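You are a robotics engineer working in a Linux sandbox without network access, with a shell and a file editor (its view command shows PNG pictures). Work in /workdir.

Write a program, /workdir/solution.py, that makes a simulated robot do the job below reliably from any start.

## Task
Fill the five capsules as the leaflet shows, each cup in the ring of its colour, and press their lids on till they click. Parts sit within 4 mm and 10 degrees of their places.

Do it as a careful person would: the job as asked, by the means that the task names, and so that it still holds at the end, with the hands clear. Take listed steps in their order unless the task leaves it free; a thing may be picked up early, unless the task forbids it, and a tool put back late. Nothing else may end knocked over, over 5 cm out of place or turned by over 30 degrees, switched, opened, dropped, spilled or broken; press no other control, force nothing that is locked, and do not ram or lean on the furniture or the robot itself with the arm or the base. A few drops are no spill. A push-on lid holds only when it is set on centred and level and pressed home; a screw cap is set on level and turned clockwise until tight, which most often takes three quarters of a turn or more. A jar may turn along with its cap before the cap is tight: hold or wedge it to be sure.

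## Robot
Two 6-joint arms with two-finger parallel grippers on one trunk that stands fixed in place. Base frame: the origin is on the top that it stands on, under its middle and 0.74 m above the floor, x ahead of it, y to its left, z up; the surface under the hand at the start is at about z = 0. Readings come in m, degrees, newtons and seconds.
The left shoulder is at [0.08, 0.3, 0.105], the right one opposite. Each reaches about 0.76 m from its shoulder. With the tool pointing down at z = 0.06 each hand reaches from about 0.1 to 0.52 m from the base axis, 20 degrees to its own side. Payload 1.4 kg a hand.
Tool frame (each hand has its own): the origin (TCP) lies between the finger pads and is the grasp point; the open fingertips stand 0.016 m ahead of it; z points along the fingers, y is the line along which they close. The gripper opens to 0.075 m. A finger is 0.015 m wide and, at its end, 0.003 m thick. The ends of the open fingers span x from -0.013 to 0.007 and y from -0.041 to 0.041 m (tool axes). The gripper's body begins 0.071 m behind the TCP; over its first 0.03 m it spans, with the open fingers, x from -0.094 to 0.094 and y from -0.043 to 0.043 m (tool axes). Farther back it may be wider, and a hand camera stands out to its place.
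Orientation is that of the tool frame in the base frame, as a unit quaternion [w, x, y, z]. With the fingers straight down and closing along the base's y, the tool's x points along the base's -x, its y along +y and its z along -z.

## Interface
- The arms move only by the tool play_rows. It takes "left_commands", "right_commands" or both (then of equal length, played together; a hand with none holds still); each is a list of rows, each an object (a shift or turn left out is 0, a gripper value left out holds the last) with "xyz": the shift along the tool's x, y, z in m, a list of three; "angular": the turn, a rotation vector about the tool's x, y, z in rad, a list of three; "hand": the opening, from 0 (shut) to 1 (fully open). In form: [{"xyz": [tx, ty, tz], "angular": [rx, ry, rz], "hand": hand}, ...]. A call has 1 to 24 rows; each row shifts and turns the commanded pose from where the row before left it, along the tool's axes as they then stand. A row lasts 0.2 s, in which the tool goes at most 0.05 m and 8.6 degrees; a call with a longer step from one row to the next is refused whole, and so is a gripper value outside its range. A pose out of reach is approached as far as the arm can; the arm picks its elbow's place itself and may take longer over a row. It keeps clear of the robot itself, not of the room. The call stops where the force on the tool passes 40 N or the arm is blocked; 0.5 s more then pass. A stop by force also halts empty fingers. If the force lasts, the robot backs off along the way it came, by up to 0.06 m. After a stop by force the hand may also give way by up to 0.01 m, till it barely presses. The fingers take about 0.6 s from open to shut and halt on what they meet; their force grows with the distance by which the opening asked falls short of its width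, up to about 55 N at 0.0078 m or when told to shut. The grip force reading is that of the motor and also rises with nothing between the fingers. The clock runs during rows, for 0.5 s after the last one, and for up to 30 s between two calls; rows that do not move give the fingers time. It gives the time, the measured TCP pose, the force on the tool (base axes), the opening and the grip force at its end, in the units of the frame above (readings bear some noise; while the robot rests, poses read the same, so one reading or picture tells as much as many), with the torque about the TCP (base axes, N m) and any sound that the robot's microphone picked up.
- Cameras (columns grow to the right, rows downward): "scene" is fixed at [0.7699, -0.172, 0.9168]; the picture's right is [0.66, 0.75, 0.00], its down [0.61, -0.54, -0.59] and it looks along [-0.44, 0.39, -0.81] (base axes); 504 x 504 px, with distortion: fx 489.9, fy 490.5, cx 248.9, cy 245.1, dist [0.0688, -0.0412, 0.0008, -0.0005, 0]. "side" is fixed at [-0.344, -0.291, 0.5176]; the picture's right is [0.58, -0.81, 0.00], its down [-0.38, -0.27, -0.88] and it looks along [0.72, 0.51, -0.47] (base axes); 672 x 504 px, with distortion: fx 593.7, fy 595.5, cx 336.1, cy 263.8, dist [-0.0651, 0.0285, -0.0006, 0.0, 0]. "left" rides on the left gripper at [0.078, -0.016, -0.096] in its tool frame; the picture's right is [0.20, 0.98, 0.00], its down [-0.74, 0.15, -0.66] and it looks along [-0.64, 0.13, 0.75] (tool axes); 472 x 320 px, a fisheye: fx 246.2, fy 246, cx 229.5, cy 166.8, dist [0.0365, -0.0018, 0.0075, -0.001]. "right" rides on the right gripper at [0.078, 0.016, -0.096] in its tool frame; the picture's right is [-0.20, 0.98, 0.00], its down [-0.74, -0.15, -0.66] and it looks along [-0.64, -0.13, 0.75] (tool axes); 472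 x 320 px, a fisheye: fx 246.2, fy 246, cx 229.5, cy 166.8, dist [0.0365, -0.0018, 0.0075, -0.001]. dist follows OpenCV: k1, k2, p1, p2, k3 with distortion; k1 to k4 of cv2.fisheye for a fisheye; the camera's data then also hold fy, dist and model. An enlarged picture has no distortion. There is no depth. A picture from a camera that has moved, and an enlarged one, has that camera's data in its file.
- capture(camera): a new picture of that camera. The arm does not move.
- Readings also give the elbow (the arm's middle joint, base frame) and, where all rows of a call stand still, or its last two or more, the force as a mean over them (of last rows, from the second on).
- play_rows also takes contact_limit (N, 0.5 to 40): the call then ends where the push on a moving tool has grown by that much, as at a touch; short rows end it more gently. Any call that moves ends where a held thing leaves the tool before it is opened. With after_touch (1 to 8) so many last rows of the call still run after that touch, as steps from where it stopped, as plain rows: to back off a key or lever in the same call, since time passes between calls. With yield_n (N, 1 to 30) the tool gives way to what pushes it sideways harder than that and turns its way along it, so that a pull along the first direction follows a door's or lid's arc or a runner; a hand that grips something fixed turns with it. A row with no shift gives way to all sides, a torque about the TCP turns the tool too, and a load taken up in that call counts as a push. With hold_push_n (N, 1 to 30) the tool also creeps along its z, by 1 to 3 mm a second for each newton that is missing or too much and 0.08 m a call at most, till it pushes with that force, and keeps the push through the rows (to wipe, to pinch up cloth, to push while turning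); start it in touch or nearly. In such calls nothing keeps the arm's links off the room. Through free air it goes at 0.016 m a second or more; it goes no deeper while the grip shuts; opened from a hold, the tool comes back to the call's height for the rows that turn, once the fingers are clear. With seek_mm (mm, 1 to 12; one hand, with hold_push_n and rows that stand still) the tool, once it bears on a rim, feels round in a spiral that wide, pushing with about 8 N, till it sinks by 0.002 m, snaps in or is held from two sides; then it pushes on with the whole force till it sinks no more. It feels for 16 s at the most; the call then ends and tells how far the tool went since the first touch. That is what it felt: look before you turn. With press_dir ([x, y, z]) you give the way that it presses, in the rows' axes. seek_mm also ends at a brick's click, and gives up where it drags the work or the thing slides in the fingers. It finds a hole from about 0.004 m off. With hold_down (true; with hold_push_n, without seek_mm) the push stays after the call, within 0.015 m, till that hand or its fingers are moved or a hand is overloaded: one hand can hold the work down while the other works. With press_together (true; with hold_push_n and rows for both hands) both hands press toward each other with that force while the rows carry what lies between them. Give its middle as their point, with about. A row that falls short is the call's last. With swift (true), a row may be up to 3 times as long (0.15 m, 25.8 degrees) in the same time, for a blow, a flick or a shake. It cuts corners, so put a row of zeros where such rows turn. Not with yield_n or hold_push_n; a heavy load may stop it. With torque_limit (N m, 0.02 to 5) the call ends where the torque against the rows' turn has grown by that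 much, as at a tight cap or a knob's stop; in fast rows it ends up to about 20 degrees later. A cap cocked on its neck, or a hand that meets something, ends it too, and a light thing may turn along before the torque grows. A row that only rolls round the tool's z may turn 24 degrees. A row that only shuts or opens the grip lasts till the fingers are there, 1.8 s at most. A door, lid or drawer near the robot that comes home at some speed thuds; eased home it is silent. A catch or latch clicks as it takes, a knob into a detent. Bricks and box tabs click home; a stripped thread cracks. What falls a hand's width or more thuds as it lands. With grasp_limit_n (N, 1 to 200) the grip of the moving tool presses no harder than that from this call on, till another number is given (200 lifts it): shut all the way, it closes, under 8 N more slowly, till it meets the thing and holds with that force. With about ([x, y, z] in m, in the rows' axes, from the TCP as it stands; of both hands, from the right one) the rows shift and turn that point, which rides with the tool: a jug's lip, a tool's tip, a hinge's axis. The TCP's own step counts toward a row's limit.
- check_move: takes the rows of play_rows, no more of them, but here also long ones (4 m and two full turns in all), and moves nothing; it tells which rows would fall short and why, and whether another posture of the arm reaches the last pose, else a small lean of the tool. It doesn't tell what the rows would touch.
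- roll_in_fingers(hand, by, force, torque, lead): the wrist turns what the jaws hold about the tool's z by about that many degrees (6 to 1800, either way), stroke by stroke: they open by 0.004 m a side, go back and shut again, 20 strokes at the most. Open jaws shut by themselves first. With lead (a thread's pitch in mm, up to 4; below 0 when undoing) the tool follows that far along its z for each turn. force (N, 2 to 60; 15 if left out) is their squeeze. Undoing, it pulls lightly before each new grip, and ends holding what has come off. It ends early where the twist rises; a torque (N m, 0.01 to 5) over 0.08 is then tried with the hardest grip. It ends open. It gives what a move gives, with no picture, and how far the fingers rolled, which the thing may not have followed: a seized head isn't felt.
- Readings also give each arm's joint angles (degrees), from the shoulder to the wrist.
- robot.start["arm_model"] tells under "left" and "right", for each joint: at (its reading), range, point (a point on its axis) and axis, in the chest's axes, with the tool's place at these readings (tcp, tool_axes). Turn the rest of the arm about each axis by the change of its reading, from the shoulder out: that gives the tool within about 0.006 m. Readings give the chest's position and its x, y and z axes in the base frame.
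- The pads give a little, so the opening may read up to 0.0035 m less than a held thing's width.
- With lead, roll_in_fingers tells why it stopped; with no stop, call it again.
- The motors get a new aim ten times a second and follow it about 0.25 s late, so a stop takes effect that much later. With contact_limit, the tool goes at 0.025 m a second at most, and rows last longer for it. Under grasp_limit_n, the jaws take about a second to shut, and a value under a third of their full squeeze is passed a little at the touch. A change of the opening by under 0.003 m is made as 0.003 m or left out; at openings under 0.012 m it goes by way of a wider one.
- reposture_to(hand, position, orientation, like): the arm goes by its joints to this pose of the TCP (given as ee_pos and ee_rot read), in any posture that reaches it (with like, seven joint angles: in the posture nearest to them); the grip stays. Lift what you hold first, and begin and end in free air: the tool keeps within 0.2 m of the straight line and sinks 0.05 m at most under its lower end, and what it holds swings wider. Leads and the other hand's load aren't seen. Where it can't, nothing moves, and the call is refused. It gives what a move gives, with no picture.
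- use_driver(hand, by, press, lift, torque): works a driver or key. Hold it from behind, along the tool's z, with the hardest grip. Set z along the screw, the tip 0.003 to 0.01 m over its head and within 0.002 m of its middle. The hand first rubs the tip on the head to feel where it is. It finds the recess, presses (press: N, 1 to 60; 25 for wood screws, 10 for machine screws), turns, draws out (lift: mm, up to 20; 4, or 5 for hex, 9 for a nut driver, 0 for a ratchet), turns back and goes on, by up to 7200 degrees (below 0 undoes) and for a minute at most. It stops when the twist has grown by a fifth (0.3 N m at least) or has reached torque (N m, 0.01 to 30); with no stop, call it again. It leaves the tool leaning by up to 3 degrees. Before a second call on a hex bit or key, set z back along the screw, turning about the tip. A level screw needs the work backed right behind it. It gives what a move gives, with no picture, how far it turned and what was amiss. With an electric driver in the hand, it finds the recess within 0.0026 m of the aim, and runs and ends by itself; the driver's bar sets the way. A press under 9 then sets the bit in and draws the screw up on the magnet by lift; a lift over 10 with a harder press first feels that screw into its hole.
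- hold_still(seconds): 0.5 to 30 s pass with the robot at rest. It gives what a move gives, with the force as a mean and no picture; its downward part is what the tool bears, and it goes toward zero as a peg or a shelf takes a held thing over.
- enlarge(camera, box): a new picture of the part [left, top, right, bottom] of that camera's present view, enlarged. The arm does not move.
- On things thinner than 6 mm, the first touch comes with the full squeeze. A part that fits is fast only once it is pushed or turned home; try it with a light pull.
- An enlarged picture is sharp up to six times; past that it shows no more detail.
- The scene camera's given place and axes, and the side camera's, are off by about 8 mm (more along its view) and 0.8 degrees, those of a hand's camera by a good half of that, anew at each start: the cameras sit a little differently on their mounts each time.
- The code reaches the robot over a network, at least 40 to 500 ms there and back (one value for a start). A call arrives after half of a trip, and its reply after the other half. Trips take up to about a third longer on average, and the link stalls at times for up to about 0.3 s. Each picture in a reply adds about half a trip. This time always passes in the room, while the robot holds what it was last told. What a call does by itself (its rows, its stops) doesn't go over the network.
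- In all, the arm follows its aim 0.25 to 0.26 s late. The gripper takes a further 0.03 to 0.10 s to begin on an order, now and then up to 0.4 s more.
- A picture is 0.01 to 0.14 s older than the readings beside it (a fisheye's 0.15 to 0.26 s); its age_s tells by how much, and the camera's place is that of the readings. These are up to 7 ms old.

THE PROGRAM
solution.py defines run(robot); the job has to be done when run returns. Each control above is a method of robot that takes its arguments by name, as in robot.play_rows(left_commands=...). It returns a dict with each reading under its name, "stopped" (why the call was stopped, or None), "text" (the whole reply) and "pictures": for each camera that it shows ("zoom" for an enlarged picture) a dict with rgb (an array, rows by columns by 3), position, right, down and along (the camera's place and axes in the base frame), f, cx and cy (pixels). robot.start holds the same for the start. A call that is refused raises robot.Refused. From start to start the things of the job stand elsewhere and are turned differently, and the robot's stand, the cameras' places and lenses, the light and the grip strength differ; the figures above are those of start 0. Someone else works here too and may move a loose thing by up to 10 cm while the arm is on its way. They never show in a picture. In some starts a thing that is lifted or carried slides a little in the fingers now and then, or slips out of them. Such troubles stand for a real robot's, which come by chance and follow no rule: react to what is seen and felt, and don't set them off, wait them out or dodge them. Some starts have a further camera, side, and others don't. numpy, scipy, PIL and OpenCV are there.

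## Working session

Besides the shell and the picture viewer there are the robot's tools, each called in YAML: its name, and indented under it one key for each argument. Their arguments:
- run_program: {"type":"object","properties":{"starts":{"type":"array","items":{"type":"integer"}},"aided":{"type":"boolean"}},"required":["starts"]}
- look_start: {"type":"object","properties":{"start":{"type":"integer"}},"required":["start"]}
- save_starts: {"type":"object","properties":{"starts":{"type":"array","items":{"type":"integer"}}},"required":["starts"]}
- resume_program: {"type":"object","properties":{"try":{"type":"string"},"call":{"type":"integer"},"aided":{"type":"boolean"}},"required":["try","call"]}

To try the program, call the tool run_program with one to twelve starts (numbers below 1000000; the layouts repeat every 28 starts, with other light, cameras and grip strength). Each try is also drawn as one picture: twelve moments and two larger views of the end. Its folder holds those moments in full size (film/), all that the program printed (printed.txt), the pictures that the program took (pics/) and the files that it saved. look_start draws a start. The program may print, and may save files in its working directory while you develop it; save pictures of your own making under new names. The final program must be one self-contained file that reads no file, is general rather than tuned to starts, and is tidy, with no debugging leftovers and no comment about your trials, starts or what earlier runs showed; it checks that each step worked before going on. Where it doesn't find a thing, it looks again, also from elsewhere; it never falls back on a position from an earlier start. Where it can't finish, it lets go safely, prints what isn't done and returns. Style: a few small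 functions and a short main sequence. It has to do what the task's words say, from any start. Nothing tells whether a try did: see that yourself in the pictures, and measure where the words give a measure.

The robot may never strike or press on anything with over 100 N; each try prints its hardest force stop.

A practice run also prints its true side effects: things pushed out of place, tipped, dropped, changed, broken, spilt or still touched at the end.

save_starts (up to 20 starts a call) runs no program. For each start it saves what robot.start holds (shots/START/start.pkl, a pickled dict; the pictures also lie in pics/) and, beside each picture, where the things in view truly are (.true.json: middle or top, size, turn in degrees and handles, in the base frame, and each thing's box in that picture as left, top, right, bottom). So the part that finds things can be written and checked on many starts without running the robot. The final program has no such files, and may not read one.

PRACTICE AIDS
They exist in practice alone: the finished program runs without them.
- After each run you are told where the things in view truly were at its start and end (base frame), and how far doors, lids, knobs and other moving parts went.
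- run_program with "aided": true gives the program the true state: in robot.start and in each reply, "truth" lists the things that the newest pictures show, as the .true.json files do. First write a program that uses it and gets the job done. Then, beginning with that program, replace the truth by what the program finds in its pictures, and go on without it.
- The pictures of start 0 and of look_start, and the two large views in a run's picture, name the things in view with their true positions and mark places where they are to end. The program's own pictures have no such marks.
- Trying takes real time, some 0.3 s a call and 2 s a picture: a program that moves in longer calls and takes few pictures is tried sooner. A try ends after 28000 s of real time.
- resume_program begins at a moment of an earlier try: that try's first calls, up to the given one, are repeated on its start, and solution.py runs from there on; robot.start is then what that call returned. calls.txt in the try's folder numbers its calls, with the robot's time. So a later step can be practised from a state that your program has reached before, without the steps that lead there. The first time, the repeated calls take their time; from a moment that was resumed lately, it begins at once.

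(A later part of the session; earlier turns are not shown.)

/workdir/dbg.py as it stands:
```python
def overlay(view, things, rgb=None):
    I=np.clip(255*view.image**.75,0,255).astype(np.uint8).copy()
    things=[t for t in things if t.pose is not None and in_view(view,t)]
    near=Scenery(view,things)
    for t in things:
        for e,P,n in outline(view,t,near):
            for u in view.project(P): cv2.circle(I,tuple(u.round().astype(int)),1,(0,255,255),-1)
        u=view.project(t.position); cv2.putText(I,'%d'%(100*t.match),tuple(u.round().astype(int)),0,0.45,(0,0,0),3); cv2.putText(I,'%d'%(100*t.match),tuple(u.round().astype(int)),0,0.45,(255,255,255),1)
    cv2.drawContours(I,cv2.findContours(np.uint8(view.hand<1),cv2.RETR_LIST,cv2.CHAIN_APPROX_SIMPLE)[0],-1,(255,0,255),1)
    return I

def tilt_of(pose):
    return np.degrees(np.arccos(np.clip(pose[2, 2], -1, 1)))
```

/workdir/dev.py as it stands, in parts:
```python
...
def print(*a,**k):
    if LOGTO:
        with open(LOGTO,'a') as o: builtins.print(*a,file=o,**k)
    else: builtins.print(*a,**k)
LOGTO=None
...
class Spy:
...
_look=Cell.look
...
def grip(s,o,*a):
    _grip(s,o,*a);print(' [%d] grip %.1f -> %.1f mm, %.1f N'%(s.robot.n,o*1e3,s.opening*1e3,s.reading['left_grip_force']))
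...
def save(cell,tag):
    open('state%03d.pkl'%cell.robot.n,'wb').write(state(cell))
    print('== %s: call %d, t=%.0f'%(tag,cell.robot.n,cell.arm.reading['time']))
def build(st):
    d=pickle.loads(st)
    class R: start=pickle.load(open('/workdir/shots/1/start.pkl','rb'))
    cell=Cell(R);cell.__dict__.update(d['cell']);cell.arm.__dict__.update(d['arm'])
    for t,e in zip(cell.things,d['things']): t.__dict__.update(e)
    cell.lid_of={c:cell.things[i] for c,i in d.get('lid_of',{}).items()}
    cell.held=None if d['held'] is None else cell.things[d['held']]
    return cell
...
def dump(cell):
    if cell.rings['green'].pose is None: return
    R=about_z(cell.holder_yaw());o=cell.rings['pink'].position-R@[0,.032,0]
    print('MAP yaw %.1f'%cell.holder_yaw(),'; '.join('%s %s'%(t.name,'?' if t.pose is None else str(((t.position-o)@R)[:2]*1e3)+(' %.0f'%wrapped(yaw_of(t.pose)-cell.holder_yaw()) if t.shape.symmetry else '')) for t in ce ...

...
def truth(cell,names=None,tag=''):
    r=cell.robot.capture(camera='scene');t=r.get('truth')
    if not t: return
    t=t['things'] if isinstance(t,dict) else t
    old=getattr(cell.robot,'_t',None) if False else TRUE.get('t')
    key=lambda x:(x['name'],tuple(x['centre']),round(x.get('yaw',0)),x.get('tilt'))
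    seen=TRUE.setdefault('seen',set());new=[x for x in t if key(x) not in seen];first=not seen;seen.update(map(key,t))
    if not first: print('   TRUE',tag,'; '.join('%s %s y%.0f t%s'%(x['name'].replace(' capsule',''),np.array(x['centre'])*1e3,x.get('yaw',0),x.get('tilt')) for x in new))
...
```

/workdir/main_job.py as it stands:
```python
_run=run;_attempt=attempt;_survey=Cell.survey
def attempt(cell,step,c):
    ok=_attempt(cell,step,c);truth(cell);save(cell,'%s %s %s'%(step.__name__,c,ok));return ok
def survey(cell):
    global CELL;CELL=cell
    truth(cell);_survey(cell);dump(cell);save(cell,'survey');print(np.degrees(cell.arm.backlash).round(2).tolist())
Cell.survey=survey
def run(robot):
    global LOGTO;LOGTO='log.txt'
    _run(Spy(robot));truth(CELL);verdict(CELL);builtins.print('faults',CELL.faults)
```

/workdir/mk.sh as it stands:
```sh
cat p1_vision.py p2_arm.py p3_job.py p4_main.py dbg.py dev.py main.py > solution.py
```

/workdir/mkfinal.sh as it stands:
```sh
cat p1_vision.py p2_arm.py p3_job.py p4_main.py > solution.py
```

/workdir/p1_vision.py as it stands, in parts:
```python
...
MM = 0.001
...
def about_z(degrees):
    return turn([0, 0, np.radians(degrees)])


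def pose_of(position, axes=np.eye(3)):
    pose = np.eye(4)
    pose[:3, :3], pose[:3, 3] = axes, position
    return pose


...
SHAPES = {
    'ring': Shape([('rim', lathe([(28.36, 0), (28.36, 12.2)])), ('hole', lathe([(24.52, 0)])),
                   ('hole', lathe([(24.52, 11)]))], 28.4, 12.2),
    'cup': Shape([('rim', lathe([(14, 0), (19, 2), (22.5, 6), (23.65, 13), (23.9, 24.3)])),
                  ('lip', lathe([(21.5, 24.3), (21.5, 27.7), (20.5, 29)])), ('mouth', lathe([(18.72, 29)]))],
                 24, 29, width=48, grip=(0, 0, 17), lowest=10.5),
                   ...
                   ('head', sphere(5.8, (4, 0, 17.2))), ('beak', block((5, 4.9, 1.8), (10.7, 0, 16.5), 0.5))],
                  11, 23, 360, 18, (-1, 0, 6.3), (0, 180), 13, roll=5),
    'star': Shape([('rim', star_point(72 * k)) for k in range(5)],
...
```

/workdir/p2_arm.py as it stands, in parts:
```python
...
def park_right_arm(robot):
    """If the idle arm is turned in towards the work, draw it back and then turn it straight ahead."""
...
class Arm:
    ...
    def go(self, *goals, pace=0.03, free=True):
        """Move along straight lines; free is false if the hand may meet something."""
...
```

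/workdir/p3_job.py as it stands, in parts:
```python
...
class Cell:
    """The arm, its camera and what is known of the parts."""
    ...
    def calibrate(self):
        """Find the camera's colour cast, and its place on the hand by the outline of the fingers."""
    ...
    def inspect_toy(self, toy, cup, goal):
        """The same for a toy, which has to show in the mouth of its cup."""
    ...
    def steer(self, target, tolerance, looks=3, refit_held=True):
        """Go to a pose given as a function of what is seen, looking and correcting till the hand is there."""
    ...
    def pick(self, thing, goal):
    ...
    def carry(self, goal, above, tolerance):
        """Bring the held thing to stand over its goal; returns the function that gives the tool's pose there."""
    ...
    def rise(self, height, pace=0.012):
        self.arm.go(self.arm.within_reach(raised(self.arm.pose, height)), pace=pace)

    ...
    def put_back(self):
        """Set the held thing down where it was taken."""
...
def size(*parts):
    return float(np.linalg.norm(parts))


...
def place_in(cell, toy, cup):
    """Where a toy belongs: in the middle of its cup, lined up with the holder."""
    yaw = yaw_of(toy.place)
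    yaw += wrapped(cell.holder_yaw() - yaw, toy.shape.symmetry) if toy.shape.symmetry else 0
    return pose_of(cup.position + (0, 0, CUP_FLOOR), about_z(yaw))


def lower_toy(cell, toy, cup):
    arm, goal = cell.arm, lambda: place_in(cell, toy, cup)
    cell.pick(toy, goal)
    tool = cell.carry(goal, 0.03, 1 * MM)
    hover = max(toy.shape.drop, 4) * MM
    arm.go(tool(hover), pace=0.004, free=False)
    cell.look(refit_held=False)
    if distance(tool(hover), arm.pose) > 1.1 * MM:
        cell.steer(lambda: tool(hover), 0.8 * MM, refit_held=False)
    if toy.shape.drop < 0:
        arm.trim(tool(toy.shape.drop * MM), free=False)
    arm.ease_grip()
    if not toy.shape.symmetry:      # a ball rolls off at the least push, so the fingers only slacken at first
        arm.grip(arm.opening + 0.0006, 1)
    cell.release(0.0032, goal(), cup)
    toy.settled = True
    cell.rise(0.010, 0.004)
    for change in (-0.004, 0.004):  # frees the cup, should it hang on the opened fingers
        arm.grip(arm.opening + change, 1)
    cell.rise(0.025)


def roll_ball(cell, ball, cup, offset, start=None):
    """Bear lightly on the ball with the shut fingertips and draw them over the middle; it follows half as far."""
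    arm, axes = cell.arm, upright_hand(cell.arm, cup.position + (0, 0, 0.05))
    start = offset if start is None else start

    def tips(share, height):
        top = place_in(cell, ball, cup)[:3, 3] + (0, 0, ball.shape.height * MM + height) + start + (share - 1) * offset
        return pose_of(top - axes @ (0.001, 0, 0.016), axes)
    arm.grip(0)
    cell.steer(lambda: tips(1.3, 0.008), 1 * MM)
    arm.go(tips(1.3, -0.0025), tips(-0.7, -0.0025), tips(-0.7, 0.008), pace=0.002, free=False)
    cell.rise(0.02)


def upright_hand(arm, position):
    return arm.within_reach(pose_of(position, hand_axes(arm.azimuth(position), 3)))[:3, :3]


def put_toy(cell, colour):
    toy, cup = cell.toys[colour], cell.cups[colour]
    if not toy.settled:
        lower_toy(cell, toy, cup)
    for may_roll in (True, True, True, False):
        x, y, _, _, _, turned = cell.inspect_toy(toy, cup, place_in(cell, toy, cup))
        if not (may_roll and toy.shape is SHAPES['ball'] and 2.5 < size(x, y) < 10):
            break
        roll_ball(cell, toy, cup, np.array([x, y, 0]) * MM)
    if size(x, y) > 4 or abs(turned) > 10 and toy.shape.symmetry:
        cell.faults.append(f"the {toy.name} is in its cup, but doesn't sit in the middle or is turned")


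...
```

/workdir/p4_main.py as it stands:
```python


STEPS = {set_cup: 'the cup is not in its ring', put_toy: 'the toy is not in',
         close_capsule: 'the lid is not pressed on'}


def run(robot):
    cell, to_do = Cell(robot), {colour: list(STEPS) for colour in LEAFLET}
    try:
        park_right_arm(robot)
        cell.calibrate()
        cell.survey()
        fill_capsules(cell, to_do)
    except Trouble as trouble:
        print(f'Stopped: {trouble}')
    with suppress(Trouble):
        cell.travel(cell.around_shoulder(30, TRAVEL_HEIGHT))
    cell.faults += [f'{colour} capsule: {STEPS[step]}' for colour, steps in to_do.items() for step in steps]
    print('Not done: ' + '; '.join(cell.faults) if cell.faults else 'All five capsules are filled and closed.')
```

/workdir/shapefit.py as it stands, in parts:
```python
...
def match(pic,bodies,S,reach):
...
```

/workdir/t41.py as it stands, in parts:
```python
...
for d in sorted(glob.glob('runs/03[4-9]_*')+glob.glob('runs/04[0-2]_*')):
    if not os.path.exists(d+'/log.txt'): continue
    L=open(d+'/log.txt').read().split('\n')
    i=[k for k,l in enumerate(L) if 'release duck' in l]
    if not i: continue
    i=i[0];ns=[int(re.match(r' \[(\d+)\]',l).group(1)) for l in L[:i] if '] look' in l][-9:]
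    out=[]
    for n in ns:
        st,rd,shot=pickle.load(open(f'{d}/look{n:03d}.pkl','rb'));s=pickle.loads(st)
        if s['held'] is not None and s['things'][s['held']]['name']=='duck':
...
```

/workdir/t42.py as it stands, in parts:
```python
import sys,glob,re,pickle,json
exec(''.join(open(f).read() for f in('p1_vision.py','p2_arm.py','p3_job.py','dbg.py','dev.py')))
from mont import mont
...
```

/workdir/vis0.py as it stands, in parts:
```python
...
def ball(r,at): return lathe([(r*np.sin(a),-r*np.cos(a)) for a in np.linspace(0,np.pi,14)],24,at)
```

View /workdir/v/a.png

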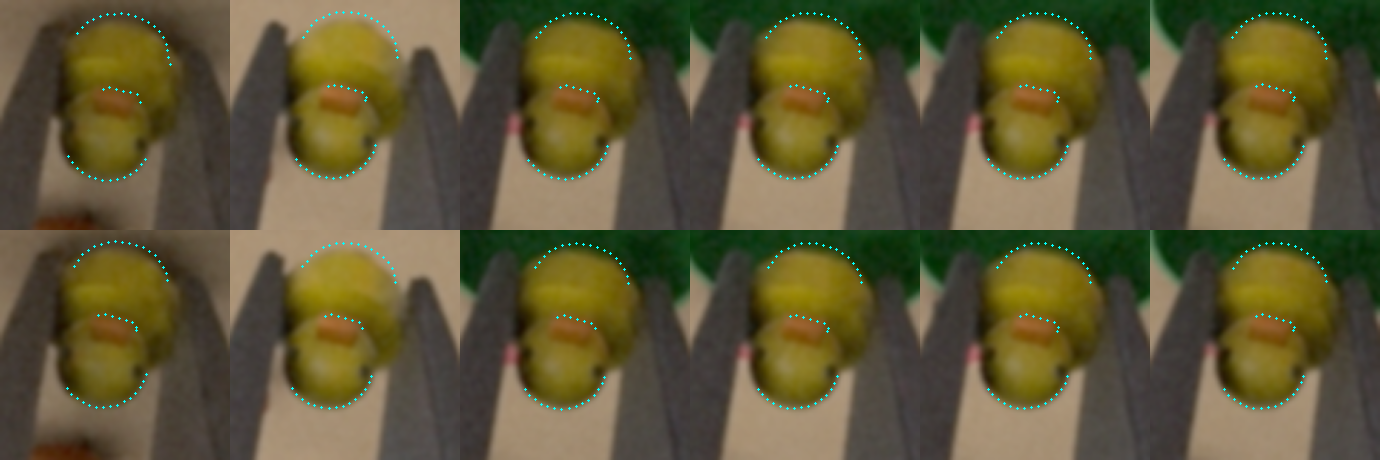

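```bash
cd /workdir && export OMP_NUM_THREADS=1; cat > t43.py <<'E'
import sys,glob,re,pickle
exec(''.join(open(f).read() for f in('p1_vision.py','p2_arm.py','p3_job.py','dbg.py','dev.py')))
def load(d,n):
    st,rd,shot=pickle.load(open(f'{d}/look{n:03d}.pkl','rb'))
    cell=build(st);cell.arm.reading=rd;cell.shot=lambda box:shot
    return cell
for d in sorted(glob.glob('runs/03[89]_*')+glob.glob('runs/040_*')):
    if not os.path.exists(d+'/log.txt'): continue
    L=open(d+'/log.txt').read().split('\n')
    i=[k for k,l in enumerate(L) if 'release duck' in l]
    if not i: continue
    i=i[0];ns=[int(re.match(r' \[(\d+)\]',l).group(1)) for l in L[:i] if '] look' in l][-9:]
    out=[];hold=None
    for n in ns[:-1]:
        c=load(d,n)
        if c.held and c.held.name=='duck':
            c.held.shape=replace(c.held.shape,roll=10)
            if hold is not None: c.hold=hold
            _look(c);hold=c.hold
            out.append('%.1f'%np.degrees(np.arcsin(hold[1,2])))
    print(d[5:],' '.join(out),'|',L[i].split('true')[1])
E
time python t43.py
```

```text
038_start32 -2.5 -1.9 -1.7 |  ['[437. 166.  57.] y-137 t1']
038_start37 -1.8 -1.4 -1.2 -2.0 |  ['[437. 165.  52.] y-135 t1']
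038_start39 -0.9 -1.0 -1.1 -1.1 |  ['[437. 165.  53.] y-133 t1']
038_start42 -0.2 -0.2 -0.1 0.1 |  ['[436. 164.  52.] y-135 t1']
038_start49 -1.5 -1.0 -0.4 -0.8 1.0 2.1 |  ['[437. 167.  56.] y-134 t2']
038_start50 -1.3 -0.7 -0.4 -1.3 -0.5 |  ['[437. 167.  54.] y-137 t1']
039_start28 0.6 1.1 1.1 0.9 |  ['[437. 166.  57.] y-135 t4']
039_start29 -0.8 -0.7 -0.6 -1.2 |  ['[436. 166.  58.] y-135 t1']
039_start34 -2.0 -1.7 -1.4 |  ['[438. 167.  58.] y-135 t2']
039_start36 -2.4 -2.9 -3.0 |  ['[437. 165.  57.] y-135 t1']
039_start38 -1.7 -2.6 -3.0 -3.4 |  ['[437. 166.  57.] y-134 t1']
039_start40 0.1 -0.1 -0.5 -0.4 |  ['[438. 166.  57.] y-135 t2']
039_start41 0.2 0.3 0.6 -0.7 |  ['[438. 167.  56.] y-134 t4']
039_start44 -0.2 0.2 0.2 |  ['[437. 165.  57.] y-136 t3']
040_start34 -2.6 -2.1 -1.6 |  ['[438. 166.  56.] y-136 t2']
040_start45 -1.0 -1.2 -1.5 -1.9 |  ['[438. 167.  55.] y-135 t3']
040_start46 -2.5 -2.1 -1.9 -2.7 |  ['[438. 165.  56.] y-135 t1']
040_start47 -1.7 -2.0 -2.2 |  ['[438. 166.  56.] y-136 t3']
040_start51 -0.7 -3.3 -3.6 -3.6 |  ['[437. 167.  56.] y-127 t3']
040_start52 0.2 0.3 0.7 -0.2 |  ['[438. 165.  57.] y-137 t1']
040_start53 -2.6 -3.1 -3.4 -2.8 |  ['[438. 167.  56.] y-135 t2']
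real	0m14.154s
user	0m13.722s
sys	0m0.320s
```

```bash
cd /workdir && export OMP_NUM_THREADS=1; cat ev8.py; python ev8.py 039,040,042 2>&1 | tail -30
```

```text
# per toy release: true drop, tip height from the pick (readings) and offset from the cup in tool axes
import sys,re,glob,pickle,numpy as np
from solution import *
import builtins;print=builtins.print
C=dict(duck='green',die='pink',car='blue',star='red',ball='yellow')
REST=dict(duck=42.3,die=40.3,car=39.3,star=38.6,ball=42.5)
R={k:[] for k in C}
for d in sorted(sum((glob.glob('runs/%s_*'%a) for a in sys.argv[1].split(',')),[])):
    L=open(d+'/log.txt').read().split('\n');log={}
    f=open(d+'/log.pkl','rb')
    while True:
        try:n,k,a,r=pickle.load(f);log[n]=r
        except EOFError:break
    for i,l in enumerate(L):
        m=re.match(r'\s+release (duck|die|car|star|ball)',l)
        if not m: continue
        t=m.group(1)
        g=[int(re.match(r'\s*\[(\d+)\]',q).group(1)) for q in L[i:i+2] if '] grip' in q][-1]
        hold=[q for q in L[:i] if 'hold [' in q][-1];hold=np.array(re.search(r'hold \[([^\]]*)\]',hold).group(1).split(),float)
        tr=lambda n,*w:next((np.r_[np.array(x['centre'])*1e3,x['yaw'],x['tilt']] for x in log[n].get('truth') or [] if all(q in x['name'] for q in w)),np.full(5,np.nan))
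        w,x,y,z=log[g]['left_ee_rot'];ax=about_z(yaw_of(pose_of((0,0,0),Rotation.from_quat([x,y,z,w]).as_matrix())))[:2,:2]
        a,c=tr(g-1,t),tr(g-1,C[t],'cup');a2,c2=tr(g+2,t),tr(g+2,C[t],'cup')
        drop=a[2]-REST[t];tips=hold[2]*.94-hold[0]*.342*-1-16*.94-.8*.342
        R[t].append('%-7s op %.1f>%.1f z %.1f drop %4.1f hold %s tips %4.1f  off x%+.1f y%+.1f | after x%+.1f y%+.1f cup moved %+d %+d %+d'%(d[5:].replace('start',''),log[g-1]['left_opening']*1e3,log[g]['left_opening']*1e3,log[g]['left_ee_pos'][2]*1e3,drop,hold[:3],drop+tips,*((a-c)[:2]@ax),*((a2-c2)[:2]@ax),*np.nan_to_num((c2-c)[:3])))
for t in R:
    print(t);[print('  ',x) for x in R[t]]
star
   039_28  op 24.0>25.0 z 77.1 drop 22.4 hold [ 3.5 -1.4 24.3] tips 31.1  off x+0.0 y+0.0 | after x+0.0 y+0.0 cup moved +0 +0 +0
   039_29  op 23.8>28.1 z 70.8 drop 23.4 hold [ 2.5 -1.1 23. ] tips 30.6  off x-1.3 y-0.4 | after x-1.3 y-0.4 cup moved +0 +0 +0
   039_36  op 24.1>26.9 z 80.1 drop 22.4 hold [ 4.5 -1.1 24. ] tips 31.2  off x-0.4 y-0.9 | after x+0.0 y+0.0 cup moved +0 +0 +0
   039_38  op 24.0>27.8 z 84.8 drop 23.4 hold [ 3.7 -1.1 24.7] tips 32.6  off x+0.0 y+0.0 | after x+0.0 y+0.0 cup moved +0 +0 +0
   039_40  op 24.0>26.8 z 81.2 drop 22.4 hold [ 3.4 -1.3 23. ] tips 29.9  off x-1.3 y-0.5 | after x-1.3 y-0.5 cup moved +0 +0 +0
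   039_41  op 24.1>28.0 z 76.7 drop 22.4 hold [ 3.4 -1.2 24.4] tips 31.2  off x-2.2 y+0.0 | after x-2.2 y+0.0 cup moved +0 +0 +0
   039_44  op 24.0>28.2 z 77.5 drop 25.4 hold [ 3.5 -1.1 23.5] tips 33.4  off x-0.4 y-0.9 | after x-0.4 y-0.9 cup moved +0 +0 +0
   040_34  op 23.9>25.0 z 80.0 drop 23.4 hold [ 3.7 -1.1 24. ] tips 31.9  off x-0.5 y-0.8 | after x-0.5 y-0.8 cup moved +0 +0 +0
   040_45  op 24.1>27.9 z 76.8 drop 22.4 hold [ 3.9 -1.2 24.6] tips 31.5  off x-1.4 y-0.4 | after x-1.4 y-0.4 cup moved +0 +0 +0
   040_46  op 24.0>25.0 z 74.3 drop 22.4 hold [ 3.6 -1.1 23.6] tips 30.5  off x-1.3 y-0.4 | after x-1.3 y-0.4 cup moved +0 +0 +0
   040_47  op 23.9>27.4 z 79.5 drop 22.4 hold [ 4.3 -1.3 23.7] tips 30.8  off x-0.9 y+0.5 | after x-1.7 y+1.0 cup moved +0 +0 +0
   040_51  op 24.1>28.1 z 81.9 drop 22.4 hold [ 2.8 -1.3 24.2] tips 30.8  off x-0.9 y+0.4 | after x-0.9 y+0.4 cup moved +0 +0 +0
   040_52  op 23.8>24.8 z 75.0 drop 22.4 hold [ 3.2 -1.3 23.4] tips 30.2  off x-0.4 y-0.9 | after x+0.0 y+0.0 cup moved +0 +0 +0
   040_53  op 24.0>27.9 z 79.7 drop 23.4 hold [ 3.7 -1.1 24.1] tips 32.0  off x+0.0 y+0.0 | after x+0.0 y+0.0 cup moved +0 +0 +0
ball
   039_28  op 22.9>24.8 z 78.2 drop 24.5 hold [ 3.5 -0.2 23.9] tips 32.8  off x+0.5 y-0.9 | after x+0.5 y-0.9 cup moved +0 +0 +0
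   039_29  op 23.0>27.0 z 71.6 drop 24.5 hold [ 6.3  0.  24.7] tips 34.6  off x+1.4 y-0.3 | after x+1.4 y-0.3 cup moved +0 +0 +0
   039_36  op 23.1>26.9 z 81.4 drop 23.5 hold [ 4.2  0.1 24.2] tips 32.4  off x+0.8 y+0.6 | after x+0.8 y+0.6 cup moved +0 +0 +0
   039_38  op 23.0>24.0 z 84.3 drop 22.5 hold [ 3.6  0.  23.9] tips 30.9  off x+0.9 y+0.5 | after x+0.9 y+0.5 cup moved +0 +0 +0
   039_40  op 23.2>27.2 z 83.1 drop 23.5 hold [ 3.4 -0.  22.8] tips 30.8  off x+0.9 y+0.5 | after x+0.9 y+0.5 cup moved +0 +0 +0
   039_41  op 23.1>26.9 z 76.9 drop 23.5 hold [ 4.4 -0.  24.4] tips 32.6  off x+0.0 y+0.0 | after x+0.0 y+0.0 cup moved +0 +0 +0
   039_44  op 23.0>26.9 z 75.0 drop 23.5 hold [ 3.8 -0.1 23.1] tips 31.2  off x+0.0 y+0.0 | after x+0.0 y+0.0 cup moved +0 +0 +0
   040_34  op 23.0>27.0 z 80.5 drop 24.5 hold [ 3.7  0.1 23.1] tips 32.2  off x-0.5 y+0.9 | after x-0.5 y+0.9 cup moved +0 +0 +0
   040_45  op 23.1>26.9 z 77.1 drop 24.5 hold [ 3.9  0.1 23.1] tips 32.2  off x+0.0 y+0.0 | after x+0.0 y+0.0 cup moved +0 +0 +0
   040_46  op 23.0>27.0 z 73.4 drop 22.5 hold [ 5.1  0.2 24.7] tips 32.1  off x+0.0 y+0.0 | after x+0.8 y+0.5 cup moved +0 +0 +0
   040_47  op 23.0>26.0 z 77.7 drop 23.5 hold [ 2.6  0.1 21.5] tips 29.3  off x+0.9 y+0.5 | after x+2.2 y+0.1 cup moved +2 +0 +0
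   040_51  op 23.0>27.0 z 83.4 drop 23.5 hold [ 3.2 -0.1 23.7] tips 31.6  off x+0.9 y+0.5 | after x+0.9 y+0.5 cup moved +0 +0 +0
   040_52  op 22.7>25.9 z 78.1 drop 24.5 hold [ 4.4  0.1 23.9] tips 33.2  off x+2.2 y+0.2 | after x+6.9 y-1.6 cup moved +0 +0 +0
   040_53  op 22.8>24.0 z 81.4 drop 23.5 hold [ 4.1  0.  25.1] tips 33.2  off x+0.0 y+0.0 | after x-0.5 y+0.9 cup moved +0 +0 +0
```

```bash
cd /workdir && export OMP_NUM_THREADS=1; python - <<'E'
import re
s=open('p3_job.py').read()
old=s[s.index("def lower_toy("):s.index("    hover = max(toy.shape.drop, 4) * MM")]
new='''def lower_toy(cell, toy, cup):
    arm, goal = cell.arm, lambda: place_in(cell, toy, cup)
    for may_retake in (True, True, False):
        cell.pick(toy, goal)
        tool = cell.carry(goal, 0.03, 1 * MM)
        if not may_retake or abs(cell.hold[1, 2]) < np.radians(5):
            break
        cell.put_back()     # it has rolled between the fingers and would land to one side
'''
s=s.replace(old,new)
old=s[s.index("def roll_ball("):s.index("def upright_hand(")]
new='''def roll_ball(cell, ball, cup, offset, depth):
    """Bear lightly on the ball with the shut fingertips and draw them over the middle; it follows half as far."""
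    arm, axes = cell.arm, upright_hand(cell.arm, cup.position + (0, 0, 0.05))

    def tips(share, height):
        top = place_in(cell, ball, cup)[:3, 3] + (0, 0, ball.shape.height * MM + height) + share * offset
        return pose_of(top - axes @ (0.001, 0, 0.016), axes)
    arm.grip(0)
    cell.steer(lambda: tips(1.3, 0.008), 1 * MM)
    arm.go(tips(1.3, -depth), tips(-0.7, -depth), tips(-0.7, 0.008), pace=0.002, free=False)
    cell.rise(0.02)


'''
s=s.replace(old,new)
old=s[s.index("    for may_roll in (True, True, True, False):"):s.index("    if size(x, y) > 4 or abs(turned) > 10")]
new='''    for depth in (0.003, 0.0037, 0.0044, 0.005, None):
        x, y, _, _, _, turned = cell.inspect_toy(toy, cup, place_in(cell, toy, cup))
        if not (depth and toy.shape is SHAPES['ball'] and 2.5 < size(x, y) < 10):
            break
        roll_ball(cell, toy, cup, np.array([x, y, 0]) * MM, depth)
'''
s=s.replace(old,new)
open('p3_job.py','w').write(s)
s=open('p1_vision.py').read()
s=s.replace("(0, 180), 13, roll=5),","(0, 180), 13, roll=8),")
open('p1_vision.py','w').write(s)
E
cp main_job.py main.py; grep -h "inspect ball" runs/0{39,40,42}_*/log.txt; grep -h "inspect ball" runs/045_start5[24]/log.txt | head -40
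```

```text
   inspect ball [-0.4  0.   0.  -0.  -0.   0.8] m1.00 s1.00
   inspect ball [-0.9  0.1  0.  -0.  -0.  -0.3] m1.00 s1.00
   inspect ball [-1.  -0.1  0.   0.  -0.   1.5] m1.00 s1.00
   inspect ball [-1.2  0.8  0.  -0.  -0.  -1.9] m1.00 s1.00
   inspect ball [-0.8 -0.2  0.  -0.   0.   0.3] m1.00 s1.00
   inspect ball [-0.  -0.2  0.   0.  -0.   1. ] m1.00 s1.00
   inspect ball [ 0.9 -0.2  0.   0.   0.   0.8] m1.00 s1.00
   inspect ball [-0.6  0.1  0.   0.  -0.   0.1] m1.00 s1.00
   inspect ball [-0.6 -0.1  0.  -0.  -0.   0.8] m1.00 s1.00
   inspect ball [-0.8  0.   0.   0.   0.   0.9] m1.00 s1.00
   inspect ball [-0.5  0.6  0.   0.   0.   0.4] m1.00 s1.00
   inspect ball [-1.6  0.2  0.  -0.  -0.   1.3] m1.00 s1.00
   inspect ball [-4.3  4.6 -0.  -0.  -0.  -1. ] m1.00 s1.00
   inspect ball [-0.2 -0.4  0.  -0.  -0.   0.4] m1.00 s1.00
   inspect ball [-1.1  0.   0.   0.  -0.   0.2] m1.00 s1.00
   inspect ball [-0.8  0.3  0.  -0.  -0.  -0.8] m1.00 s1.00
   inspect ball [ 5.3  2.7  0.  -0.  -0.   0.2] m1.00 s1.00
   inspect ball [-0.7  0.2  0.  -0.  -0.   0.4] m1.00 s1.00
   inspect ball [-1.2  6.2  0.  -0.  -0.   0.2] m1.00 s1.00
   inspect ball [-0.5  0.2  0.  -0.  -0.   1.6] m1.00 s1.00
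   inspect ball [-1.3  6.1  0.  -0.  -0.   2.5] m1.00 s1.00
   inspect ball [-0.6  0.1  0.  -0.  -0.   0.5] m1.00 s1.00
   inspect ball [-0.6 -0.4  0.   0.  -0.  -1.7] m1.00 s1.00
   inspect ball [-0.1 -0.1  0.   0.  -0.   2. ] m1.00 s1.00
   inspect ball [ 5.   3.2  0.   0.  -0.  -3. ] m1.00 s1.00
   inspect ball [-0.2 -0.2  0.   0.  -0.  -0.3] m1.00 s1.00
   inspect ball [-5.4 -3.1  0.   0.  -0.   0.7] m1.00 s1.00
   inspect ball [-0.2  0.   0.   0.  -0.  -0.5] m1.00 s1.00
   inspect ball [-2.   6.   0.  -0.  -0.  -1.1] m1.00 s1.00
   inspect ball [-0.4  0.1  0.   0.  -0.   2. ] m1.00 s1.00
```

```bash
cd /workdir && export OMP_NUM_THREADS=1; cat > main.py <<'E'
exec_=None
_run=run;_attempt=attempt;_survey=Cell.survey
def attempt(cell,step,c):
    ok=_attempt(cell,step,c);truth(cell);save(cell,'%s %s %s'%(step.__name__,c,ok));return ok
def survey(cell):
    global CELL;CELL=cell
    truth(cell);_survey(cell);dump(cell);save(cell,'survey');print(np.degrees(cell.arm.backlash).round(2).tolist())
Cell.survey=survey
def shove(cell, ball, cup, offset, depth):
    arm, axes = cell.arm, upright_hand(cell.arm, cup.position + (0, 0, 0.05))
    def tips(share, height):
        top = place_in(cell, ball, cup)[:3, 3] + (0, 0, ball.shape.height * MM + height) + (share-1) * offset
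        return pose_of(top - axes @ (0.001, 0, 0.016), axes)
    arm.grip(0)
    cell.steer(lambda: tips(1.3, 0.008), 1 * MM)
    arm.go(tips(1.3, -depth), tips(-0.7, -depth), tips(-0.7, 0.008), pace=0.002, free=False)
    cell.rise(0.02)
_it=Cell.inspect_toy
OUT=[]
def it(s,t,c,g):
    r=_it(s,t,c,g);OUT.append('%s%.1f'%(t.name[0],size(*r[:2])));return r
Cell.inspect_toy=it
def test_duck(cell,c):
    toy,cup=cell.toys[c],cell.cups[c];goal=lambda: place_in(cell, toy, cup)
    cell.pick(toy, goal);cell.carry(goal,.03,1*MM);OUT.append('roll%.1f'%np.degrees(cell.hold[1,2]));cell.put_back()
def run(robot):
    global LOGTO;LOGTO='log.txt'
    R=Spy(robot);cell=Cell(R);park_right_arm(R);cell.calibrate();cell.survey()
    for c in('green','yellow'): attempt(cell,set_cup,c)
    attempt(cell,test_duck,'green');attempt(cell,test_duck,'green')
    for c in('green','yellow'): attempt(cell,put_toy,c)
    for d,a in((.005,0),(.0044,120),(.0037,240)):
        OUT.append('| shove%.1f'%(d*1e3))
        try: shove(cell,cell.toys['yellow'],cell.cups['yellow'],about_z(a)@(.005,0,0),d)
        except Trouble as e: OUT.append(str(e))
        attempt(cell,put_toy,'yellow')
    builtins.print(' '.join(OUT),cell.faults)
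E
sh mk.sh; python -c "import solution"
```

```text
(no output)
```

run_program:
  starts: [54,56,60,61,62,65]
  aided: true

```text
start 54: the program ran to its end; ended at 568 s after 343 calls; force stops 0; side effects: none; picture: runs/047_start54/film.png
truly, at the start (base frame, m): capsule holder middle [0.368, 0.141, 0.024], turned -135.0 degrees; green capsule cup middle [0.54, 0.367, 0.021], turned -135.0 degrees; toy duck middle [0.549, 0.269, 0.017], turned -135.0 degrees; pink capsule cup middle [0.637, 0.357, 0.021], turned -135.0 degrees; toy die middle [0.284, 0.004, 0.015], turned -135.0 degrees; blue capsule cup middle [0.583, 0.411, 0.021], turned -135.0 degrees; toy car middle [0.506, 0.226, 0.014], turned -135.0 degrees; red capsule cup middle [0.452, 0.279, 0.021], turned -135.0 degrees; star eraser middle [0.241, -0.041, 0.014], turned -135.0 degrees; yellow capsule cup middle [0.496, 0.323, 0.021], turned -135.0 degrees; bouncy ball middle [0.593, 0.313, 0.017], turned -135.0 degrees; clear capsule lid middle [0.152, -0.128, 0.019], turned -135.0 degrees; clear capsule lid middle [0.23, 0.057, 0.019], turned -135.0 degrees; clear capsule lid middle [0.186, 0.013, 0.019], turned -135.0 degrees; clear capsule lid middle [0.142, -0.03, 0.019], turned -135.0 degrees; clear capsule lid middle [0.098, -0.074, 0.019], turned -135.0 degrees
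truly, at the end (base frame, m): capsule holder middle [0.368, 0.141, 0.024], turned -135.0 degrees; green capsule cup middle [0.437, 0.167, 0.043], turned -158.0 degrees; toy duck middle [0.438, 0.166, 0.042], turned -135.0 degrees; pink capsule cup middle [0.637, 0.357, 0.021], turned -135.0 degrees; toy die middle [0.284, 0.004, 0.015], turned -135.0 degrees; blue capsule cup middle [0.583, 0.411, 0.021], turned -135.0 degrees; toy car middle [0.506, 0.226, 0.014], turned -135.0 degrees; red capsule cup middle [0.452, 0.279, 0.021], turned -135.0 degrees; star eraser middle [0.241, -0.041, 0.014], turned -135.0 degrees; yellow capsule cup middle [0.321, 0.139, 0.043], turned -165.0 degrees; bouncy ball middle [0.321, 0.139, 0.042], turned -160.0 degrees; clear capsule lid middle [0.152, -0.128, 0.019], turned -135.0 degrees; clear capsule lid middle [0.23, 0.057, 0.019], turned -135.0 degrees; clear capsule lid middle [0.186, 0.013, 0.019], turned -135.0 degrees; clear capsule lid middle [0.142, -0.03, 0.019], turned -135.0 degrees; clear capsule lid middle [0.098, -0.074, 0.019], turned -135.0 degrees
roll-2.6 roll-2.1 d1.5 b0.6 | shove5.0 b5.8 b0.3 | shove4.4 b0.1 | shove3.7 b6.3 b0.2 []

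start 56: the program ran to its end; ended at 465 s after 326 calls; force stops 0; side effects: none; picture: runs/047_start56/film.png
truly, at the start (base frame, m): capsule holder middle [0.368, 0.142, 0.024], turned -135.0 degrees; green capsule cup middle [0.54, 0.367, 0.021], turned -135.0 degrees; toy duck middle [0.55, 0.27, 0.017], turned -135.0 degrees; pink capsule cup middle [0.638, 0.357, 0.021], turned -135.0 degrees; toy die middle [0.284, 0.004, 0.015], turned -135.0 degrees; blue capsule cup middle [0.584, 0.411, 0.021], turned -135.0 degrees; toy car middle [0.506, 0.226, 0.014], turned -135.0 degrees; red capsule cup middle [0.452, 0.28, 0.021], turned -135.0 degrees; star eraser middle [0.241, -0.041, 0.014], turned -135.0 degrees; yellow capsule cup middle [0.496, 0.323, 0.021], turned -135.0 degrees; bouncy ball middle [0.594, 0.313, 0.017], turned -135.0 degrees; clear capsule lid middle [0.152, -0.128, 0.019], turned -135.0 degrees; clear capsule lid middle [0.23, 0.058, 0.019], turned -135.0 degrees; clear capsule lid middle [0.186, 0.014, 0.019], turned -135.0 degrees; clear capsule lid middle [0.142, -0.03, 0.019], turned -135.0 degrees; clear capsule lid middle [0.098, -0.074, 0.019], turned -135.0 degrees
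truly, at the end (base frame, m): capsule holder middle [0.368, 0.142, 0.024], turned -135.0 degrees; green capsule cup middle [0.438, 0.168, 0.043], turned -162.0 degrees; toy duck middle [0.438, 0.168, 0.042], turned -136.0 degrees; pink capsule cup middle [0.638, 0.357, 0.021], turned -135.0 degrees; toy die middle [0.284, 0.004, 0.015], turned -135.0 degrees; blue capsule cup middle [0.584, 0.411, 0.021], turned -135.0 degrees; toy car middle [0.506, 0.226, 0.014], turned -135.0 degrees; red capsule cup middle [0.452, 0.28, 0.021], turned -135.0 degrees; star eraser middle [0.241, -0.041, 0.014], turned -135.0 degrees; yellow capsule cup middle [0.321, 0.139, 0.043], turned -166.0 degrees; bouncy ball middle [0.321, 0.14, 0.042], turned -163.0 degrees; clear capsule lid middle [0.152, -0.128, 0.019], turned -135.0 degrees; clear capsule lid middle [0.23, 0.058, 0.019], turned -135.0 degrees; clear capsule lid middle [0.186, 0.014, 0.019], turned -135.0 degrees; clear capsule lid middle [0.142, -0.03, 0.019], turned -135.0 degrees; clear capsule lid middle [0.098, -0.074, 0.019], turned -135.0 degrees
roll-3.0 roll-4.4 d0.6 b0.5 | shove5.0 b5.7 b0.4 | shove4.4 b0.4 | shove3.7 b0.4 []

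start 60: the program ran to its end; ended at 513 s after 282 calls; force stops 0; side effects: none; picture: runs/047_start60/film.png
truly, at the start (base frame, m): capsule holder middle [0.368, 0.141, 0.024], turned -135.0 degrees; green capsule cup middle [0.54, 0.367, 0.021], turned -135.0 degrees; toy duck middle [0.549, 0.269, 0.017], turned -135.0 degrees; pink capsule cup middle [0.637, 0.357, 0.021], turned -135.0 degrees; toy die middle [0.284, 0.004, 0.015], turned -135.0 degrees; blue capsule cup middle [0.583, 0.411, 0.021], turned -135.0 degrees; toy car middle [0.506, 0.226, 0.014], turned -135.0 degrees; red capsule cup middle [0.452, 0.279, 0.021], turned -135.0 degrees; star eraser middle [0.241, -0.041, 0.014], turned -135.0 degrees; yellow capsule cup middle [0.496, 0.323, 0.021], turned -135.0 degrees; bouncy ball middle [0.593, 0.313, 0.017], turned -135.0 degrees; clear capsule lid middle [0.152, -0.128, 0.019], turned -135.0 degrees; clear capsule lid middle [0.23, 0.057, 0.019], turned -135.0 degrees; clear capsule lid middle [0.186, 0.013, 0.019], turned -135.0 degrees; clear capsule lid middle [0.142, -0.03, 0.019], turned -135.0 degrees; clear capsule lid middle [0.098, -0.074, 0.019], turned -135.0 degrees
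truly, at the end (base frame, m): capsule holder middle [0.368, 0.141, 0.024], turned -135.0 degrees; green capsule cup middle [0.438, 0.168, 0.043], turned -156.0 degrees; toy duck middle [0.437, 0.167, 0.042], turned -135.0 degrees; pink capsule cup middle [0.637, 0.357, 0.021], turned -135.0 degrees; toy die middle [0.284, 0.004, 0.015], turned -135.0 degrees; blue capsule cup middle [0.583, 0.411, 0.021], turned -135.0 degrees; toy car middle [0.506, 0.226, 0.014], turned -135.0 degrees; red capsule cup middle [0.452, 0.279, 0.021], turned -135.0 degrees; star eraser middle [0.241, -0.041, 0.014], turned -135.0 degrees; yellow capsule cup middle [0.321, 0.139, 0.043], turned -169.0 degrees; bouncy ball middle [0.32, 0.14, 0.042], turned -160.0 degrees; clear capsule lid middle [0.152, -0.128, 0.019], turned -135.0 degrees; clear capsule lid middle [0.23, 0.057, 0.019], turned -135.0 degrees; clear capsule lid middle [0.186, 0.013, 0.019], turned -135.0 degrees; clear capsule lid middle [0.142, -0.03, 0.019], turned -135.0 degrees; clear capsule lid middle [0.098, -0.074, 0.019], turned -135.0 degrees
roll-0.1 roll-0.2 d0.4 b1.6 | shove5.0 b1.5 | shove4.4 b1.5 | shove3.7 b1.6 []

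start 61: the program ran to its end; ended at 463 s after 301 calls; force stops 0; side effects: none; picture: runs/047_start61/film.png
truly, at the start (base frame, m): capsule holder middle [0.368, 0.141, 0.024], turned -135.0 degrees; green capsule cup middle [0.54, 0.367, 0.021], turned -135.0 degrees; toy duck middle [0.549, 0.269, 0.017], turned -135.0 degrees; pink capsule cup middle [0.637, 0.357, 0.021], turned -135.0 degrees; toy die middle [0.284, 0.004, 0.015], turned -135.0 degrees; blue capsule cup middle [0.583, 0.411, 0.021], turned -135.0 degrees; toy car middle [0.506, 0.226, 0.014], turned -135.0 degrees; red capsule cup middle [0.452, 0.279, 0.021], turned -135.0 degrees; star eraser middle [0.241, -0.041, 0.014], turned -135.0 degrees; yellow capsule cup middle [0.496, 0.323, 0.021], turned -135.0 degrees; bouncy ball middle [0.593, 0.313, 0.017], turned -135.0 degrees; clear capsule lid middle [0.152, -0.128, 0.019], turned -135.0 degrees; clear capsule lid middle [0.23, 0.057, 0.019], turned -135.0 degrees; clear capsule lid middle [0.186, 0.013, 0.019], turned -135.0 degrees; clear capsule lid middle [0.142, -0.03, 0.019], turned -135.0 degrees; clear capsule lid middle [0.098, -0.074, 0.019], turned -135.0 degrees
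truly, at the end (base frame, m): capsule holder middle [0.368, 0.141, 0.024], turned -135.0 degrees; green capsule cup middle [0.438, 0.168, 0.043], turned -160.0 degrees; toy duck middle [0.439, 0.168, 0.042], turned -136.0 degrees; pink capsule cup middle [0.637, 0.357, 0.021], turned -135.0 degrees; toy die middle [0.284, 0.004, 0.015], turned -135.0 degrees; blue capsule cup middle [0.583, 0.411, 0.021], turned -135.0 degrees; toy car middle [0.506, 0.226, 0.014], turned -135.0 degrees; red capsule cup middle [0.452, 0.279, 0.021], turned -135.0 degrees; star eraser middle [0.241, -0.041, 0.014], turned -135.0 degrees; yellow capsule cup middle [0.321, 0.139, 0.043], turned -165.0 degrees; bouncy ball middle [0.32, 0.139, 0.042], turned -162.0 degrees; clear capsule lid middle [0.152, -0.128, 0.019], turned -135.0 degrees; clear capsule lid middle [0.23, 0.057, 0.019], turned -135.0 degrees; clear capsule lid middle [0.186, 0.013, 0.019], turned -135.0 degrees; clear capsule lid middle [0.142, -0.03, 0.019], turned -135.0 degrees; clear capsule lid middle [0.098, -0.074, 0.019], turned -135.0 degrees
roll-1.0 roll-2.0 d1.5 b1.0 | shove5.0 b0.6 | shove4.4 b6.2 b0.6 | shove3.7 b0.7 []

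start 62: the program ran to its end; ended at 493 s after 334 calls; force stops 0; side effects: none; picture: runs/047_start62/film.png
truly, at the start (base frame, m): capsule holder middle [0.368, 0.141, 0.024], turned -135.0 degrees; green capsule cup middle [0.54, 0.367, 0.021], turned -135.0 degrees; toy duck middle [0.549, 0.269, 0.017], turned -135.0 degrees; pink capsule cup middle [0.637, 0.357, 0.021], turned -135.0 degrees; toy die middle [0.284, 0.004, 0.015], turned -135.0 degrees; blue capsule cup middle [0.583, 0.411, 0.021], turned -135.0 degrees; toy car middle [0.506, 0.226, 0.014], turned -135.0 degrees; red capsule cup middle [0.452, 0.279, 0.021], turned -135.0 degrees; star eraser middle [0.241, -0.041, 0.014], turned -135.0 degrees; yellow capsule cup middle [0.496, 0.323, 0.021], turned -135.0 degrees; bouncy ball middle [0.593, 0.313, 0.017], turned -135.0 degrees; clear capsule lid middle [0.152, -0.128, 0.019], turned -135.0 degrees; clear capsule lid middle [0.23, 0.057, 0.019], turned -135.0 degrees; clear capsule lid middle [0.186, 0.013, 0.019], turned -135.0 degrees; clear capsule lid middle [0.142, -0.03, 0.019], turned -135.0 degrees; clear capsule lid middle [0.098, -0.074, 0.019], turned -135.0 degrees
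truly, at the end (base frame, m): capsule holder middle [0.368, 0.141, 0.024], turned -135.0 degrees; green capsule cup middle [0.437, 0.168, 0.043], turned -167.0 degrees; toy duck middle [0.437, 0.167, 0.042], turned -135.0 degrees; pink capsule cup middle [0.637, 0.357, 0.021], turned -135.0 degrees; toy die middle [0.284, 0.004, 0.015], turned -135.0 degrees; blue capsule cup middle [0.583, 0.411, 0.021], turned -135.0 degrees; toy car middle [0.506, 0.226, 0.014], turned -135.0 degrees; red capsule cup middle [0.452, 0.279, 0.021], turned -135.0 degrees; star eraser middle [0.241, -0.041, 0.014], turned -135.0 degrees; yellow capsule cup middle [0.322, 0.139, 0.043], turned -176.0 degrees; bouncy ball middle [0.322, 0.139, 0.042], turned -110.0 degrees; clear capsule lid middle [0.152, -0.128, 0.019], turned -135.0 degrees; clear capsule lid middle [0.23, 0.057, 0.019], turned -135.0 degrees; clear capsule lid middle [0.186, 0.013, 0.019], turned -135.0 degrees; clear capsule lid middle [0.142, -0.03, 0.019], turned -135.0 degrees; clear capsule lid middle [0.098, -0.074, 0.019], turned -135.0 degrees
roll-0.7 roll-2.5 d0.9 b0.6 | shove5.0 b3.4 b0.9 | shove4.4 b0.9 | shove3.7 b3.5 b0.9 []

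start 65: the program ran to its end; ended at 506 s after 316 calls; force stops 0; side effects: none; picture: runs/047_start65/film.png
truly, at the start (base frame, m): capsule holder middle [0.368, 0.141, 0.024], turned -135.0 degrees; green capsule cup middle [0.54, 0.367, 0.021], turned -135.0 degrees; toy duck middle [0.549, 0.269, 0.017], turned -135.0 degrees; pink capsule cup middle [0.637, 0.357, 0.021], turned -135.0 degrees; toy die middle [0.284, 0.004, 0.015], turned -135.0 degrees; blue capsule cup middle [0.583, 0.411, 0.021], turned -135.0 degrees; toy car middle [0.506, 0.226, 0.014], turned -135.0 degrees; red capsule cup middle [0.452, 0.279, 0.021], turned -135.0 degrees; star eraser middle [0.241, -0.041, 0.014], turned -135.0 degrees; yellow capsule cup middle [0.496, 0.323, 0.021], turned -135.0 degrees; bouncy ball middle [0.593, 0.313, 0.017], turned -135.0 degrees; clear capsule lid middle [0.152, -0.128, 0.019], turned -135.0 degrees; clear capsule lid middle [0.23, 0.057, 0.019], turned -135.0 degrees; clear capsule lid middle [0.186, 0.013, 0.019], turned -135.0 degrees; clear capsule lid middle [0.142, -0.03, 0.019], turned -135.0 degrees; clear capsule lid middle [0.098, -0.074, 0.019], turned -135.0 degrees
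truly, at the end (base frame, m): capsule holder middle [0.368, 0.141, 0.024], turned -135.0 degrees; green capsule cup middle [0.438, 0.166, 0.043], turned -158.0 degrees; toy duck middle [0.437, 0.166, 0.042], turned -137.0 degrees; pink capsule cup middle [0.637, 0.357, 0.021], turned -135.0 degrees; toy die middle [0.284, 0.004, 0.015], turned -135.0 degrees; blue capsule cup middle [0.583, 0.411, 0.021], turned -135.0 degrees; toy car middle [0.506, 0.226, 0.014], turned -135.0 degrees; red capsule cup middle [0.452, 0.279, 0.021], turned -135.0 degrees; star eraser middle [0.241, -0.041, 0.014], turned -135.0 degrees; yellow capsule cup middle [0.321, 0.139, 0.043], turned -170.0 degrees; bouncy ball middle [0.32, 0.14, 0.042], turned -167.0 degrees; clear capsule lid middle [0.152, -0.128, 0.019], turned -135.0 degrees; clear capsule lid middle [0.23, 0.057, 0.019], turned -135.0 degrees; clear capsule lid middle [0.186, 0.013, 0.019], turned -135.0 degrees; clear capsule lid middle [0.142, -0.03, 0.019], turned -135.0 degrees; clear capsule lid middle [0.098, -0.074, 0.019], turned -135.0 degrees
roll-1.1 roll-0.4 d1.2 b1.4 | shove5.0 b0.9 | shove4.4 b0.9 | shove3.7 b5.9 b0.9 []
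```

```bash
cd /workdir && export OMP_NUM_THREADS=1; cp main_job.py main.py; cp p1_vision.py old/p1_i.py; cp p3_job.py old/p3_i.py; sh mkfinal.sh; awk 'length>120{print FILENAME": "FNR": "length}' solution.py; grep -n -i -E "debug|truth|trial|start [0-9]|open\(" solution.py; python -m pyflakes solution.py 2>&1 | head; python - <<'E'
import re,ast
s=open('/workdir/solution.py').read();t=ast.parse(s)
names=[n.name for n in ast.walk(t) if isinstance(n,(ast.FunctionDef,ast.ClassDef))]+[x.id for n in t.body if isinstance(n,ast.Assign) for tg in n.targets for x in ast.walk(tg) if isinstance(x,ast.Name)]
print([n for n in names if len(re.findall(r'\b'+n+r'\b',s))<2], len(s.split('\n')))
E
cp solution.py old/final_048.py
```

```text
python3.13: No module named pyflakes
[] 1329
```

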